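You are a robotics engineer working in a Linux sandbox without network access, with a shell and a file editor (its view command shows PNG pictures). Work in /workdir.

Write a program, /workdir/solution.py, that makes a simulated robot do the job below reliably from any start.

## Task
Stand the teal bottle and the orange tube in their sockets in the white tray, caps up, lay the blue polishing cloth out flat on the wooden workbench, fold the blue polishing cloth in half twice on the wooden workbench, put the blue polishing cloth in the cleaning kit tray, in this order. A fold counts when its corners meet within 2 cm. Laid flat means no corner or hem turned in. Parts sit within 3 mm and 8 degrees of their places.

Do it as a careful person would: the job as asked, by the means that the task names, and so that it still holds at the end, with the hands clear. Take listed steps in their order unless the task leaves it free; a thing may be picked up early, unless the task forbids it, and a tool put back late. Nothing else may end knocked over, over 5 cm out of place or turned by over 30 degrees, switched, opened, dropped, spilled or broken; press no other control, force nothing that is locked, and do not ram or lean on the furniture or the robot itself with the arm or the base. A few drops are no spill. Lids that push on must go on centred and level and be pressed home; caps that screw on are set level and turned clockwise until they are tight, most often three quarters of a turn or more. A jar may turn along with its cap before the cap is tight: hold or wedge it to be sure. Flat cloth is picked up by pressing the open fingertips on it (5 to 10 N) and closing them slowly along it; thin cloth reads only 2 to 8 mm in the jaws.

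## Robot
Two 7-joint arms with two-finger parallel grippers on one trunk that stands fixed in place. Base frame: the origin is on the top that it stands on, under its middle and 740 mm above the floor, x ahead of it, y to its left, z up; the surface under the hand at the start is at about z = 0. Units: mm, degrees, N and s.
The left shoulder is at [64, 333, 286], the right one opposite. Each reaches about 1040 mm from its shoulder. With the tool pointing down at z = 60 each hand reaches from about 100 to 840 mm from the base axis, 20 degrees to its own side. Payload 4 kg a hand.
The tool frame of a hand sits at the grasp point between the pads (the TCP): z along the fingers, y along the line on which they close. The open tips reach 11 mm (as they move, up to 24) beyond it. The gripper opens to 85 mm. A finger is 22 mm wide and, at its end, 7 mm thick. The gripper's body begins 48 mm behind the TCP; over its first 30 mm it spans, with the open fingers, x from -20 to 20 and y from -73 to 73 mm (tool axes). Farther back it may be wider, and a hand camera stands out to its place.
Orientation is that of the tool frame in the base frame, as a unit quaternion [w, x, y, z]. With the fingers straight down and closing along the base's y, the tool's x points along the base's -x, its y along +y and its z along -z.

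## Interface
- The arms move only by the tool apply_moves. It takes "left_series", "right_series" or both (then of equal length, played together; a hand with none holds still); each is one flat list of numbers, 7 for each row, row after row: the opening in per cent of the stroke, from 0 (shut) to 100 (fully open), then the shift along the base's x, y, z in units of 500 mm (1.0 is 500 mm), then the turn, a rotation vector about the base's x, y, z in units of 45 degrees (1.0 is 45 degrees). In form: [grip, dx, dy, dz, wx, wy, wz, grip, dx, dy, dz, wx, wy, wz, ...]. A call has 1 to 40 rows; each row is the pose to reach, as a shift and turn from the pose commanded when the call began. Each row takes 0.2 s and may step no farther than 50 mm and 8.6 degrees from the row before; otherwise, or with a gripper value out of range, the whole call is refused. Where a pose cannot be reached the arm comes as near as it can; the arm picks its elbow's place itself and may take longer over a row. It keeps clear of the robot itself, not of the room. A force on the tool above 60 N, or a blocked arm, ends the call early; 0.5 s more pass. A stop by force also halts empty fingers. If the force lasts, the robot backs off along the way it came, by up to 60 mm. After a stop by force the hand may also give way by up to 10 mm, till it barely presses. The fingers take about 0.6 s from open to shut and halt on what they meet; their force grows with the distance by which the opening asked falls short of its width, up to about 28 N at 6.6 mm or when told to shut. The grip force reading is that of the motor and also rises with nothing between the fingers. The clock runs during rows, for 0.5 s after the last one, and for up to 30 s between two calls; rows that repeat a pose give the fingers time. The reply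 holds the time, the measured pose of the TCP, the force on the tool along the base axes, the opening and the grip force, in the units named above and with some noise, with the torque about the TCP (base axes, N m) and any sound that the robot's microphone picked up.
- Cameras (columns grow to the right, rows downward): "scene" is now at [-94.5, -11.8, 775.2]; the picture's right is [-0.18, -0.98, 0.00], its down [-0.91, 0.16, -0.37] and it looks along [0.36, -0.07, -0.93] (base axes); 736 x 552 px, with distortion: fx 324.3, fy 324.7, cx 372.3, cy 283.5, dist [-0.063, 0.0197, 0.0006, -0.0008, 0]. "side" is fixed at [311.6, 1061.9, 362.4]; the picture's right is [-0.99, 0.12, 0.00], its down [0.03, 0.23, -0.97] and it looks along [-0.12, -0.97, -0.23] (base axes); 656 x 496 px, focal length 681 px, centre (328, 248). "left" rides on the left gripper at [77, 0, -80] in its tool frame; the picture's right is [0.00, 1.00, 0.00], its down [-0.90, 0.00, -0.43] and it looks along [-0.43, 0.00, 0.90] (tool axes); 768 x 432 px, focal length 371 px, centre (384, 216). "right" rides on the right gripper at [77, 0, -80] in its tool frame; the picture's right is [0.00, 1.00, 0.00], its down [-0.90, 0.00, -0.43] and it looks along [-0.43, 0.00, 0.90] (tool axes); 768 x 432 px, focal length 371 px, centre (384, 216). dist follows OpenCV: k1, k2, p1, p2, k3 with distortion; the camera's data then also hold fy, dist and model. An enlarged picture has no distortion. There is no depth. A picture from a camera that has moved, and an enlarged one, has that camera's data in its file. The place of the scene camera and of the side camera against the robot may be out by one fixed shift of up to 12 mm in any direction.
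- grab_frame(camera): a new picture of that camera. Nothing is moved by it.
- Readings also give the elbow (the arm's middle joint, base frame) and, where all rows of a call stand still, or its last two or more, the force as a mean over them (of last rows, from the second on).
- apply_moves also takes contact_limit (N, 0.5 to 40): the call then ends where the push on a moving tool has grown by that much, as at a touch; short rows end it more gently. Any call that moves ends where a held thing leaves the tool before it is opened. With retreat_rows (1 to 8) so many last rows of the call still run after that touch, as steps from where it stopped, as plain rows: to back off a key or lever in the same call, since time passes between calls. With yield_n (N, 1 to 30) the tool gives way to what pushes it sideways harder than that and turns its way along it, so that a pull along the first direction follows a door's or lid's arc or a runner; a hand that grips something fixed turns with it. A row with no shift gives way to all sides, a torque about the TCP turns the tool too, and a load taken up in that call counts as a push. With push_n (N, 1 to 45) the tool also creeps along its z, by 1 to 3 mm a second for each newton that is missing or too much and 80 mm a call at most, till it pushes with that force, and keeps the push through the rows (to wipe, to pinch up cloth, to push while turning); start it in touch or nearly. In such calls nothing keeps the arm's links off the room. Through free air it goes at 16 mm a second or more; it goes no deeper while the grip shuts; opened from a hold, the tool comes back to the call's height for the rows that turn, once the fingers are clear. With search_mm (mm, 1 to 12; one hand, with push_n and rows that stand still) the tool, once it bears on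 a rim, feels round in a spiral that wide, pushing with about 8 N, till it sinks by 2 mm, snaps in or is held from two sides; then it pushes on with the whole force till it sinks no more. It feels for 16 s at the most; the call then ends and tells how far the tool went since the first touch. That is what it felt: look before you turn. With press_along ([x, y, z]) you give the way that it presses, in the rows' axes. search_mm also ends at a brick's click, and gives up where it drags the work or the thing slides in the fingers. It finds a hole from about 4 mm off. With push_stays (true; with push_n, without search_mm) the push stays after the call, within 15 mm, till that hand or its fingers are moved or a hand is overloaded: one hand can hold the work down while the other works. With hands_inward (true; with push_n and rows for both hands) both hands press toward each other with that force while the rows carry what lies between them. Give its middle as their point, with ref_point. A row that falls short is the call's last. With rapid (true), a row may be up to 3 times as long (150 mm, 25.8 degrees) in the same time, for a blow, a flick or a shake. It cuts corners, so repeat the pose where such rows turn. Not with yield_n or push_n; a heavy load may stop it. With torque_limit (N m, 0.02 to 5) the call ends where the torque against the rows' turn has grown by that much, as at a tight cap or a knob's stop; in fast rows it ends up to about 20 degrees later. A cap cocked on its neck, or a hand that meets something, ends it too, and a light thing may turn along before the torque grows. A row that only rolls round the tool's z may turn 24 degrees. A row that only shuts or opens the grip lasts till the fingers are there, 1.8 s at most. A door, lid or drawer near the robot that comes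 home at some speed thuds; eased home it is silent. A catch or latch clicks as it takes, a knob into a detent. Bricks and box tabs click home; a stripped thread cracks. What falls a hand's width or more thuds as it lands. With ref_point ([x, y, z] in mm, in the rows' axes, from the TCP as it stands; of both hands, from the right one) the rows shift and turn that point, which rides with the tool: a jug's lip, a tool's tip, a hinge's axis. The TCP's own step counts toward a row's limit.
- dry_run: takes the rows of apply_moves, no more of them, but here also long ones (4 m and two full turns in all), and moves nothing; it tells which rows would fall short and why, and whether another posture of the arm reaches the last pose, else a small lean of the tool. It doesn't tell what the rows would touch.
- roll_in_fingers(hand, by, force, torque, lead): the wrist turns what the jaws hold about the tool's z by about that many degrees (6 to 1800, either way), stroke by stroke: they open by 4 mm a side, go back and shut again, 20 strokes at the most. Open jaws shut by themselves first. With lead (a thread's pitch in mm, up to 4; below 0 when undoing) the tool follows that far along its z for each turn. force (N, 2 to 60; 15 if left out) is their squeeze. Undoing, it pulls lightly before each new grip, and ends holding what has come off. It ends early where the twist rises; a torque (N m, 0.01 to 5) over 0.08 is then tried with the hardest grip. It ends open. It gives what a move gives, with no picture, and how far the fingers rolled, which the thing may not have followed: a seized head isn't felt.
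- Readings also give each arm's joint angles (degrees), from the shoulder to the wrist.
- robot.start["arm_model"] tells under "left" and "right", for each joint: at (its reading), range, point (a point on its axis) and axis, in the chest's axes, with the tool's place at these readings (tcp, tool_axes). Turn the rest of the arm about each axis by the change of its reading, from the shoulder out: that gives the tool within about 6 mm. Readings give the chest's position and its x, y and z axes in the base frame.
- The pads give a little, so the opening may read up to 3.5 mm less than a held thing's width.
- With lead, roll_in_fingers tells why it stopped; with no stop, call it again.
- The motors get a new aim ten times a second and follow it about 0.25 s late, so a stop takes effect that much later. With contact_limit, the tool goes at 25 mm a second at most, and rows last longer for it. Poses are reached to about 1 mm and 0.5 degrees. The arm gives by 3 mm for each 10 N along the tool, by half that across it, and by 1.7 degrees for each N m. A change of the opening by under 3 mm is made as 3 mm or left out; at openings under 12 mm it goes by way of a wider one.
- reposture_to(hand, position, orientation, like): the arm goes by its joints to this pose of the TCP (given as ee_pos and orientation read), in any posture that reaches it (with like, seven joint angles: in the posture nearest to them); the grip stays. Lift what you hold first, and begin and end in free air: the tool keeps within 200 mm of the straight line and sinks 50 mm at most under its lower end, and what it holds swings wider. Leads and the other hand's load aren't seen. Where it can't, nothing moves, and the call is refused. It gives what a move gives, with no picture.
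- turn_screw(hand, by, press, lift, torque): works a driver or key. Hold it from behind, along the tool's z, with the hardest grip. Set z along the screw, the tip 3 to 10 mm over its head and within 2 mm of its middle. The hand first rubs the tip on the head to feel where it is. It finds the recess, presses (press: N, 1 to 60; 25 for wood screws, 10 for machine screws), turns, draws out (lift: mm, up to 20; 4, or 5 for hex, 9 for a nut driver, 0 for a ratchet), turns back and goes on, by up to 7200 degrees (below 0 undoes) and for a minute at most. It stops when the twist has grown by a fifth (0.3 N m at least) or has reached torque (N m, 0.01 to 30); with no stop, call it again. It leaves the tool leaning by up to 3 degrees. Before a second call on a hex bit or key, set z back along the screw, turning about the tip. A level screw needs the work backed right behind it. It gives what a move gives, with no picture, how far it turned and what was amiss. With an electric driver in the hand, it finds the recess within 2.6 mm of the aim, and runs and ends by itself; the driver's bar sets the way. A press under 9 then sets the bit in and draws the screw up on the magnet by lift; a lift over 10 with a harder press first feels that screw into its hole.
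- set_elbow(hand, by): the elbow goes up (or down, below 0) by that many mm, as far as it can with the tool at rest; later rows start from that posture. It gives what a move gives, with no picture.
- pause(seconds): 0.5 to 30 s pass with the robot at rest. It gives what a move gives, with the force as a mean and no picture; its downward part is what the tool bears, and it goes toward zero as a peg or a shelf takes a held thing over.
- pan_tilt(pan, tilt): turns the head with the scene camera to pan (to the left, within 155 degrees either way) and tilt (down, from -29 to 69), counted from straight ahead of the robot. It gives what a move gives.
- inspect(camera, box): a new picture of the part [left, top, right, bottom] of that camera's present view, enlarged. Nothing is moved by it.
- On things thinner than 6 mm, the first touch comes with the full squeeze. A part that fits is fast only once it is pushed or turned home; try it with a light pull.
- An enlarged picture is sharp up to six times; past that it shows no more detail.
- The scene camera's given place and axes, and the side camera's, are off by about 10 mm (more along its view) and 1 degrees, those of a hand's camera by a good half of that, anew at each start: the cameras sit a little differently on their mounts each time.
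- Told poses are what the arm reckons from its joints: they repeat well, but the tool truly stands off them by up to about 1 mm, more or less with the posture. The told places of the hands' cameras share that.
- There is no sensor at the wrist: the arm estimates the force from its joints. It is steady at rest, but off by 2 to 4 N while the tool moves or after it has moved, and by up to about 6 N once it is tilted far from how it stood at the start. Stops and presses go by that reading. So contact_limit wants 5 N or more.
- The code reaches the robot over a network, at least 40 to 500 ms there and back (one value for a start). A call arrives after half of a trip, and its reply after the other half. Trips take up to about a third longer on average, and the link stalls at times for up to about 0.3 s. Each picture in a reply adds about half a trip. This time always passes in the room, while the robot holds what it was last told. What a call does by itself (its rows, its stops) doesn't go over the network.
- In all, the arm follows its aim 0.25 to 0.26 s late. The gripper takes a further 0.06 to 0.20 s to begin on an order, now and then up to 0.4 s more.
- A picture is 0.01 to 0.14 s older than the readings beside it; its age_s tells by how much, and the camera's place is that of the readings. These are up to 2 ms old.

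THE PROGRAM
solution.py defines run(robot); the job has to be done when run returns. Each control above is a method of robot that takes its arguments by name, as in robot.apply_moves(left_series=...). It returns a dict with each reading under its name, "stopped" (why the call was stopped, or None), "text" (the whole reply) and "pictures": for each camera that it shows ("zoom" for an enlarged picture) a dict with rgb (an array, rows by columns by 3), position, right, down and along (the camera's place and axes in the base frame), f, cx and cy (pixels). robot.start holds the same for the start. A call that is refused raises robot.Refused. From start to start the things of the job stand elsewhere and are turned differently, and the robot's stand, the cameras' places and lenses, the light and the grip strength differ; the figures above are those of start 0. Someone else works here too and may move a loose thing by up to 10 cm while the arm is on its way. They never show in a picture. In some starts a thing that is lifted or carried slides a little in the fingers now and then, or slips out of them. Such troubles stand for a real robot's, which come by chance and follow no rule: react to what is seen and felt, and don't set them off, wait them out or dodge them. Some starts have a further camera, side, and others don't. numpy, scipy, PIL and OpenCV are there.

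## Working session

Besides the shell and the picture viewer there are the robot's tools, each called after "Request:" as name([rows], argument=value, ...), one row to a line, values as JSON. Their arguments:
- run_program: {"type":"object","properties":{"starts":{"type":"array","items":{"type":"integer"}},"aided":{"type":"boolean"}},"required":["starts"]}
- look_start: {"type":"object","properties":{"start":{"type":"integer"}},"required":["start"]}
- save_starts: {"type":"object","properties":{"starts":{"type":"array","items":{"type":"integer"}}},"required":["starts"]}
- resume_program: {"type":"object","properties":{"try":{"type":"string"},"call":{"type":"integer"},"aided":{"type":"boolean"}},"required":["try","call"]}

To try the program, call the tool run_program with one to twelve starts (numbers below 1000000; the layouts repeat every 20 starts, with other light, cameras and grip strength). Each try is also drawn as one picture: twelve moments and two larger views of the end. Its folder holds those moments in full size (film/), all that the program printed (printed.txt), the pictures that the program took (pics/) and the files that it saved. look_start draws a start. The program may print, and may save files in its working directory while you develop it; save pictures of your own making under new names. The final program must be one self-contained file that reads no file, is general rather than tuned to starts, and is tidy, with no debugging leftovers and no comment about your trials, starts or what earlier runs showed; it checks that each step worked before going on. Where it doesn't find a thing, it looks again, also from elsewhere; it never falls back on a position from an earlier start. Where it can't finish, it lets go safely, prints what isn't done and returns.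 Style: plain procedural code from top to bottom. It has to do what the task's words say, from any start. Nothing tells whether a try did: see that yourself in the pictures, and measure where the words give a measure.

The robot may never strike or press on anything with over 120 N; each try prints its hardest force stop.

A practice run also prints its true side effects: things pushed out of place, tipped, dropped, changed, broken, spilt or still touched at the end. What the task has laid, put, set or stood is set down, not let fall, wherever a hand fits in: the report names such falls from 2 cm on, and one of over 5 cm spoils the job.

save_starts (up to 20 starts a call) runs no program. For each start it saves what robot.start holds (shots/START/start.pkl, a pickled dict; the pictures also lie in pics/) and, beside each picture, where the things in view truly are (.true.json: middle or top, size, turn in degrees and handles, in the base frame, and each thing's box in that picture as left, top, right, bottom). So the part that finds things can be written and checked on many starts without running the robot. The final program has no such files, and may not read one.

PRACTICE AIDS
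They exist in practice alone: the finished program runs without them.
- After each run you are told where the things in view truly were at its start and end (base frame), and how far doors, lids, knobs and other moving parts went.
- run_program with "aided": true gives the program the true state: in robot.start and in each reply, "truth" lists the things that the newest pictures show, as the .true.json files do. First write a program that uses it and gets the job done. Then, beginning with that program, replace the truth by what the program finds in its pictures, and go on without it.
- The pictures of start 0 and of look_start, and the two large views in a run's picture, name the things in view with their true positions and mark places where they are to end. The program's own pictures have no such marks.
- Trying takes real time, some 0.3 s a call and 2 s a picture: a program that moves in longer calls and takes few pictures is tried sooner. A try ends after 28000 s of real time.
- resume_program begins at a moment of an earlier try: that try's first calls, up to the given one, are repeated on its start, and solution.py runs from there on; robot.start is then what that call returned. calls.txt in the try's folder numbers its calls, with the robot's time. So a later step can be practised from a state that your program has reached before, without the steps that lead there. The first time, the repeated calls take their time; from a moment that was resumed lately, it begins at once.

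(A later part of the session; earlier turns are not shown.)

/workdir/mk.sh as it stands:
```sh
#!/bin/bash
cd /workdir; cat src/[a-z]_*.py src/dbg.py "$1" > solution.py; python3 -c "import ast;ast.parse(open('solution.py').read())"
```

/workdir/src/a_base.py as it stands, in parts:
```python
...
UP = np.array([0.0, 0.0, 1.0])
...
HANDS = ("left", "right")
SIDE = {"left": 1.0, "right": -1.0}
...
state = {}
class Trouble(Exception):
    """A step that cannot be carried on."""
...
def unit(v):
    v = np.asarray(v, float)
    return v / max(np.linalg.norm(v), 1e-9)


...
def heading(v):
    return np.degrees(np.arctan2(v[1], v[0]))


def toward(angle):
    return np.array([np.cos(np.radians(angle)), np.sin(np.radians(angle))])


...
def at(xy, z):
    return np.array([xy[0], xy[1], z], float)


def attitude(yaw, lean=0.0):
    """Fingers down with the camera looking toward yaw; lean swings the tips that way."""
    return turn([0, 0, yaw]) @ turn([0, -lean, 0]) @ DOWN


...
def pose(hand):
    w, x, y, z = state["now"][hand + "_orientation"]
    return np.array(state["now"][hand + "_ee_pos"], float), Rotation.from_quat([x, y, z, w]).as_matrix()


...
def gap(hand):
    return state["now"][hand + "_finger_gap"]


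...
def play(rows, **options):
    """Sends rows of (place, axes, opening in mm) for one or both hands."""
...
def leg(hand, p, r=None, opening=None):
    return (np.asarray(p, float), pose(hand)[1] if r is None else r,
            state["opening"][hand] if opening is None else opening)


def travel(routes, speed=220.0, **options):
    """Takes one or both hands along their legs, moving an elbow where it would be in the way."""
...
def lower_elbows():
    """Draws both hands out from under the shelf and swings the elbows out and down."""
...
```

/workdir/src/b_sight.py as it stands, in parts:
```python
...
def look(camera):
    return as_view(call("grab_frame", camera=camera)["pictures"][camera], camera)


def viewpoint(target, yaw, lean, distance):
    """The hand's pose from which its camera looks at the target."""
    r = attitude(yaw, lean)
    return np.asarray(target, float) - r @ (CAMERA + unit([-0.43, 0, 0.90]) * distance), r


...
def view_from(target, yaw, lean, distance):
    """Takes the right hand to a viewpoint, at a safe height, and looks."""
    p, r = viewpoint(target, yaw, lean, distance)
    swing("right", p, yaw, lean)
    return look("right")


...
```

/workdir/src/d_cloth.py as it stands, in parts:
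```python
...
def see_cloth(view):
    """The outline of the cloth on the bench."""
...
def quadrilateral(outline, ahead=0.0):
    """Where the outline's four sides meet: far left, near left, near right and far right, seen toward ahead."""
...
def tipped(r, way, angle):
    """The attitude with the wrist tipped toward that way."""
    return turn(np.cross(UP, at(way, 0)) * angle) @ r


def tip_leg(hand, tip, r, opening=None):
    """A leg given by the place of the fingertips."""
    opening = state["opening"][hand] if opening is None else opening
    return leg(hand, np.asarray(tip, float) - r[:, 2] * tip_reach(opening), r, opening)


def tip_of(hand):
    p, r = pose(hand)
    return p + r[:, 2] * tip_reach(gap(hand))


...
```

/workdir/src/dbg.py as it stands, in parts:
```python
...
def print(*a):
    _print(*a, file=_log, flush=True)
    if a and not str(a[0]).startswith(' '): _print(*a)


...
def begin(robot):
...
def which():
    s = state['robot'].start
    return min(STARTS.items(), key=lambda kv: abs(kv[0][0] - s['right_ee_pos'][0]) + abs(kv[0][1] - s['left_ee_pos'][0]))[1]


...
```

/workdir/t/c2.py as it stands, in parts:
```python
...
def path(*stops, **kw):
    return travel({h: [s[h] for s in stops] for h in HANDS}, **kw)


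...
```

View /workdir/v/a.png

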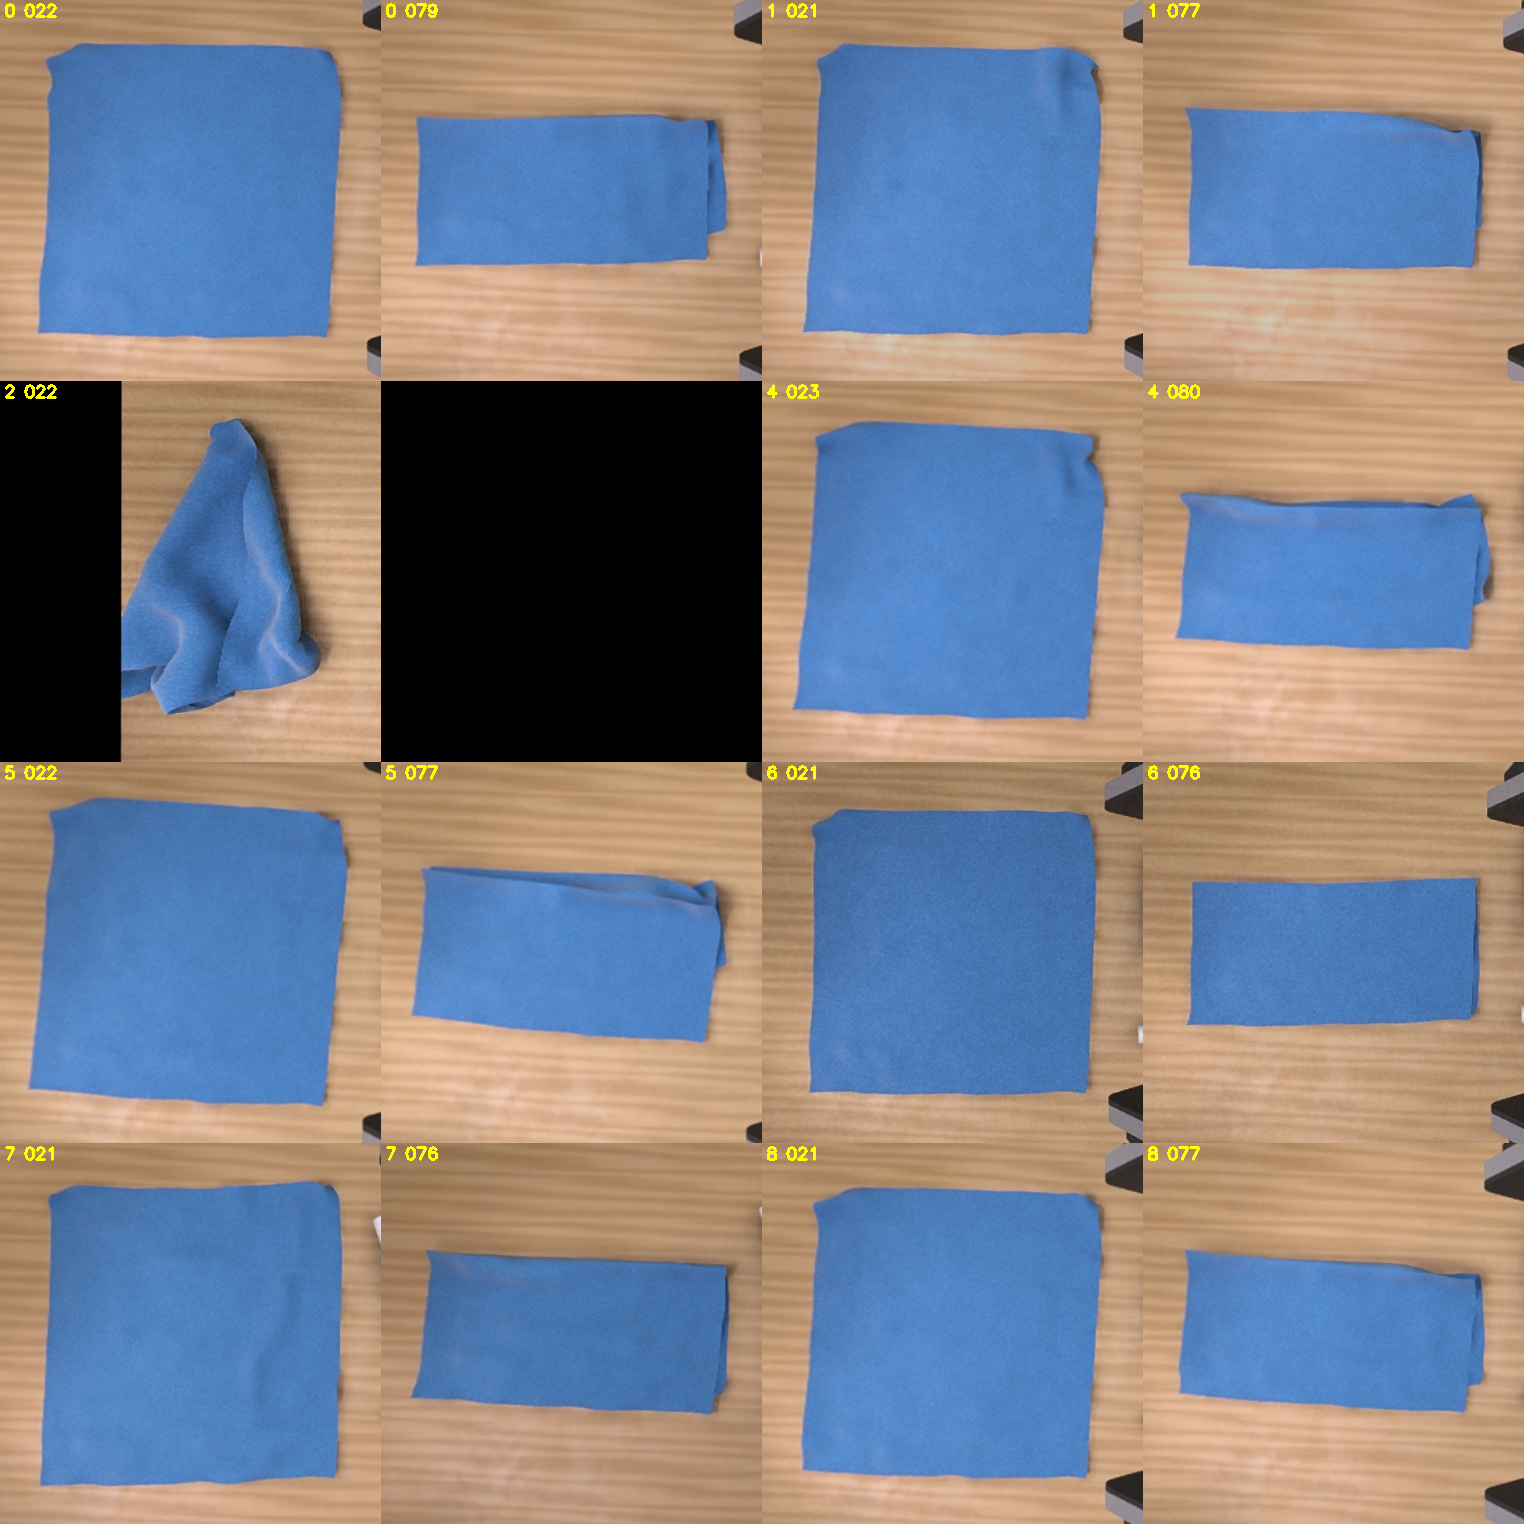

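```bash
cd /workdir && cat t/fake.py t/fake3.py && cat > t/s4.py <<'EOF'


def overview(c, name):
    p, r = viewpoint(at(np.array(c) + [0, -80], 0), -90, -40, 440)
    travel({'right': [leg('right', p, r, 85)], 'left': [leg('left', [330, 350, 180], attitude(20), 85)]})
    o = see_cloth(look('right')); Q = quadrilateral(o); C = state['true']
    if 'shift' not in state: state['shift'] = (C[0, :2] + C[1, :2] - Q[1] - Q[2]) / 2
    return Q + state['shift']


def I(v): return ' '.join('%d' % x for x in np.round(np.ravel(v)))


def report(name, way, hands=(), hang=False):
    C = state['true']; a = UP if hang else at(way, 0); s = np.cross(UP, at(way, 0))
    g = [gap(h) for h in hands]
    if name[-1] == '1': print(name, g, 'along', I([(C[3] - C[0]) @ a, (C[2] - C[1]) @ a]), 'lat', I([(C[3] - C[0]) @ s, (C[2] - C[1]) @ s]), '=', I([np.linalg.norm(C[3] - C[0]), np.linalg.norm(C[2] - C[1])]), 'z', I(C[:, 2]))
    else: print(name, g, 'along', I((C - C.mean(0)) @ a), 'lat', I((C - C.mean(0)) @ s), '=', I(max(np.linalg.norm(p - q) for p in C for q in C)), 'z', I(C[:, 2]))


def grab(P, R, w, push):
    for attempt in range(2):
        travel({h: [tip_leg(h, at(P[h], 60), R[h], w), tip_leg(h, at(P[h], 7 + 11 * abs(R[h][2, 0])), R[h], w)] for h in P})
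        play({h: [(*pose(h), o) for o in [w] * 4 + [w * .7, max(w * .4, 13), 0, 0]] for h in P}, push_n=push)
        if all(gap(h) > 1.3 for h in P): return
        print('missed', [gap(h) for h in P])
        play({h: [(*pose(h), o) for o in (12, w * .6, w + 2)] for h in P}, push_n=5)
        w += 6
    raise Trouble('no grip')


def spread(s, w, ze, xe=535, yc=20):
    look('scene'); C = state['true']
    grab({'left': C[3, :2] + s * toward(-138), 'right': C[2, :2] + s * toward(92)}, {'left': attitude(-48), 'right': attitude(2)}, w, 7)
    hw = 150 - (s + w / 2) * 0.707 - 1
    X = np.array([1., 0])
    R = {h: attitude(-45 * SIDE[h]) for h in HANDS}
    if travel({h: [leg(h, at(pose(h)[0], 110)), tip_leg(h, [320, yc + SIDE[h] * hw, 200], tipped(R[h], X, 20)), tip_leg(h, [225, yc + SIDE[h] * hw, 280], tipped(R[h], X, 36))] for h in HANDS}, speed=150): raise Trouble('slip')
    g = [gap(h) for h in HANDS]
    travel({h: [tip_leg(h, [x, yc + SIDE[h] * hw, z], tipped(R[h], X, a)) for x, z, a in ((280, 225, 28), (450, 55, 10), (xe - 10, max(ze, 20), 0), (xe, ze, 0))] for h in HANDS}, speed=130)
    play({h: [(*pose(h), 24 if ze < 10 else 40)] for h in HANDS})
    travel({h: [leg(h, at(pose(h)[0], 80))] for h in HANDS})
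    overview((420, 20), 'flat'); C = state['true']
    print('flat', g, I(C), 'sides', I([np.linalg.norm(C[i] - C[i - 1]) for i in range(4)]))


def lay(ends, R, way, path, tilt, opening, name):
    total = path[-1][0]
    def L(h, s, z, a): return tip_leg(h, at(ends[h] + (s - total) * way, z), tipped(R[h], way, a * tilt))
    if travel({h: [tip_leg(h, at(tip_of(h), path[0][1] - 15)), L(h, *path[0])] for h in ends}, speed=130): raise Trouble('slip')
    look('scene'); report('hang' + name, way, ends, True)
    if 'side' in state['robot'].start['pictures']: look('side')
    travel({h: [L(h, *x) for x in path[1:]] for h in ends}, speed=110)
    play({h: [(*pose(h), opening)] for h in ends})
    travel({h: [leg(h, pose(h)[0] - 30 * pose(h)[1][:, 2] + at(8 * way, 0)), leg(h, at(pose(h)[0] + at(25 * way, 0), 110), R[h])] for h in ends})


PATH = ((0, 150, 0), (35, 118, .3), (135, 35, .8), (185, 7, 1))


def dragged(C0, way):
    look('scene'); print('drag', I((state['true'] - C0)[:, :2] @ way))


def fold1(w, push, inset=14):
    C0 = state['true']; C = C0[:, :2]
    way = unit(unit(C[3] - C[0]) + unit(C[2] - C[1])); al = heading(C[0] - C[1]) - 90; u = toward(al + 90)
    R = {'left': attitude(al + 90), 'right': attitude(al - 90)}
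    P = {'left': C[0] + 144 * way - inset * u, 'right': C[1] + 144 * way + inset * u}
    grab(P, R, w, push); way = toward(al); dragged(C0, way)
    lay({h: P[h] + way * (455 - (P['left'][0] + P['right'][0]) / 2) for h in HANDS}, R, way, PATH, 15, 22, '1')
    Q = overview((390, 20), 'fold1'); report('fold1', way)
    return Q


def fold2(Q, w, push, inset=16):
    C0 = state['true']; C = C0[:, :2]
    way = unit(C[0] + C[3] - C[1] - C[2]); al = heading(way) - 90; n = toward(al)
    R = {'right': attitude(al, 6), 'left': attitude(al + 180, 6)}
    P = {'left': (Q[0] + Q[3]) / 2 - inset * n, 'right': C.mean(0) + (inset + 3) * n}
    travel({'left': [leg('left', [450, 250, 150], attitude(150))], 'right': [leg('right', [330, -100, 170], attitude(-20))]})
    grab(P, R, w, push); dragged(C0, way)
    lay({h: P[h] + way * 30 for h in P}, R, way, PATH, 20, 24, '2')
    travel({'left': [leg('left', [450, 300, 150], attitude(110))]})
    Q = overview((390, 0), 'fold2'); report('fold2', way)
    return Q


def to_tray(Q, inset, w, push, centre):
    C0 = state['true']
    n = unit(Q[0] - Q[1]); al = heading(n); u = toward(al + 90)
    grab({'right': (Q[0] + Q[1]) / 2 - inset * u}, {'right': attitude(al)}, w, push); dragged(C0, u)
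    way = np.array([1., 0])
    lay({'right': centre + way * (80 - inset)}, {'right': attitude(-90)}, way, ((0, 170, 0), (25, 130, .2), (55, 100, .4), (125, 42, .9), (160, 14, 1)), 10, w * .6, '3')
    view_from(at(centre, 0), -60, -20, 330)
    report('tray', way); print('t', state['now']['time'])


ORDER = [0, 1, 2, 4, 5, 6, 7, 8, 9, 10, 11, 12]


def run(robot):
    begin(robot)
    i = ORDER.index(which())
    v = ((7, 54, (6, 16, 26)[i % 3]), ((32, 40)[i % 2], 9), ((40, 50)[i // 2 % 2], 10), ((34, 50, 10), (40, 62, 10), (30, 44, 10))[i // 4])
    print('V', v)
    lower_elbows()
    try:
        spread(*v[0])
        Q = fold1(*v[1])
        Q = fold2(Q, *v[2])
        to_tray(Q, *v[3], np.array([340., -353]))
    except Trouble as e:
        print('TROUBLE', e)
EOF
./mk.sh t/s4.py
```

```text
"""kinematics-only stand-in robot: checks postures of solution.py offline"""
import sys,pickle,numpy as np
from scipy.spatial.transform import Rotation
G={}; exec(open('/workdir/solution.py').read(),G)
class Fake:
    class Refused(Exception): pass
    def __init__(s,k,truths):
        s.start=pickle.load(open(f'/workdir/shots/{k}/start.pkl','rb')); s.now=dict(s.start); s.truths=truths; s.t=0
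    def setq(s,h,q):
        p,r,P,A=G['forward'](h,q); x,y,z,w=Rotation.from_matrix(r).as_quat()
        s.now.update({h+'_joint angles':q,h+'_ee_pos':p,h+'_orientation':[w,x,y,z],h+'_elbow':P[3]})
    def rep(s,dt): s.t+=dt; s.now['time']=s.t; s.now['stopped']=None; s.now['text']=''; return dict(s.now)
    def apply_moves(s,**kw):
        for h in G['HANDS']:
            if h+'_series' in kw:
                rows=np.array(kw[h+'_series']).reshape(-1,7); p,r=G['pose'](h); q=G['joints'](h)
                last=np.zeros(7)
                for x in rows:
                    assert np.linalg.norm(x[1:4]-last[1:4])*500<=50 and np.linalg.norm(G['turn_between'](G['turn'](last[4:]*45),G['turn'](x[4:]*45)))<=8.6,'step'
                    last=x; q=G['follow'](h,q,(p+x[1:4]*500,G['turn'](x[4:]*45)@r))
                s.setq(h,q); s.now[h+'_finger_gap']=max(2.3,rows[-1,0]*.85)
        return s.rep(len(rows)*.2+.8)
    def set_elbow(s,hand,by): s.setq(hand,G['swung'](hand,G['joints'](hand),by)); return s.rep(2)
    def reposture_to(s,hand,like,**k): s.setq(hand,np.array(like)); return s.rep(4)
    def pause(s,seconds): return s.rep(seconds)
    def grab_frame(s,camera):
        c=s.truths[0] if camera!='scene' or len(s.truths)==1 else s.truths.pop(0)
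        return {'pictures':{camera:s.start['pictures'][camera]},'truth':[{'name':'blue polishing cloth','own_corners':c,'lies_open':0,'top_z':0}]}
if __name__=='__main__':
    G['run'](Fake(int(sys.argv[1]) if len(sys.argv)>1 else 0,[[[296,162,13],[351,89,1],[385,-76,1],[431,176,1]],[[260,170,0],[260,-130,0],[560,-130,0],[560,170,0]],[[490,170,0],[490,-130,0],[490,-130,0],[490,170,0]]]))
import sys; sys.path.insert(0,'/workdir/t')
from fake import *
def sq(x0,x1,y0,y1): return np.array([[x1,y1],[x0,y1],[x0,y0],[x1,y0]],float)
Qs=[sq(280,570,-125,165),sq(312,457,-125,165),sq(312,457,-80,65)]
Ts=[[[280,165,0],[280,-125,0],[570,-125,0],[570,165,0]],[[315,165,0],[315,-125,0],[315,-125,0],[315,165,0]],[[315,-80,0]]*4]
G['see_cloth']=lambda v:0
f=Fake(int(sys.argv[1]),[[[296,162,13],[351,89,1],[385,-76,1],[431,176,1]]]*2)
def quad(o):
    f.truths=[Ts.pop(0)]; G['state']['true']=np.array(f.truths[0],float); return Qs.pop(0)
G['quadrilateral']=quad
G['state']['shift']=0
G['run'](f)
```

```bash
cd /tmp && for k in 0 5 12; do python3 /workdir/t/fake3.py $k; grep -c elbow log.txt; grep -E "SHORT|elbow" log.txt | head; done
```

```text
V ((7, 54, 6), (32, 9), (40, 10), (34, 50, 10))
flat [2.3, 2.3] 280 165 0 280 -125 0 570 -125 0 570 165 0 sides 290 290 290 290
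drag 0 0 0 0
2
  elbow right -50 18 18
  elbow left -50 11 11
V ((7, 54, 16), (32, 9), (40, 10), (40, 62, 10))
flat [2.3, 2.3] 280 165 0 280 -125 0 570 -125 0 570 165 0 sides 290 290 290 290
drag 0 0 0 0
2
  elbow right -50 18 18
  elbow left -50 11 11
V ((7, 54, 26), (40, 9), (50, 10), (30, 44, 10))
flat [2.3, 2.3] 280 165 0 280 -125 0 570 -125 0 570 165 0 sides 290 290 290 290
drag 0 0 0 0
2
  elbow right -50 18 18
  elbow left -50 11 11Traceback (most recent call last):
  File "/workdir/t/fake3.py", line 12, in <module>
    G['run'](f)
    ~~~~~~~~^^^
  File "<string>", line 793, in run
  File "<string>", line 754, in fold1
  File "<string>", line 733, in lay
TypeError: tip_leg() missing 1 required positional argument: 'r'
Traceback (most recent call last):
  File "/workdir/t/fake3.py", line 12, in <module>
    G['run'](f)
    ~~~~~~~~^^^
  File "<string>", line 793, in run
  File "<string>", line 754, in fold1
  File "<string>", line 733, in lay
TypeError: tip_leg() missing 1 required positional argument: 'r'
Traceback (most recent call last):
  File "/workdir/t/fake3.py", line 12, in <module>
    G['run'](f)
    ~~~~~~~~^^^
  File "<string>", line 793, in run
  File "<string>", line 754, in fold1
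  File "<string>", line 733, in lay
TypeError: tip_leg() missing 1 required positional argument: 'r'
```

```bash
cd /workdir && sed -i 's/tip_leg(h, at(tip_of(h), path\[0\]\[1\] - 15)), L/tip_leg(h, at(tip_of(h), path[0][1] - 10), pose(h)[1]), L/' t/s4.py && ./mk.sh t/s4.py && cd /tmp && for k in 0 5 12; do python3 /workdir/t/fake3.py $k | tail -3;  grep -E "SHORT|elbow" log.txt | head -20; done
```

```text
hang3 [2.3] along 0 0 0 0 lat 0 0 0 0 = 0 z 0 0 0 0
tray [] along 0 0 0 0 lat 0 0 0 0 = 0 z 0 0 0 0
t 109.00000000000003
  elbow right -50 18 18
  elbow left -50 11 11
  elbow left -100 12 12
  elbow right -100 12 12
hang3 [2.3] along 0 0 0 0 lat 0 0 0 0 = 0 z 0 0 0 0
tray [] along 0 0 0 0 lat 0 0 0 0 = 0 z 0 0 0 0
t 109.20000000000002
  elbow right -50 18 18
  elbow left -50 11 11
  elbow left -100 12 12
  elbow right -100 12 12
hang3 [2.3] along 0 0 0 0 lat 0 0 0 0 = 0 z 0 0 0 0
tray [] along 0 0 0 0 lat 0 0 0 0 = 0 z 0 0 0 0
t 109.00000000000001
  elbow right -50 18 18
  elbow left -50 11 11
  elbow left -100 12 12
  elbow right -100 12 12
```

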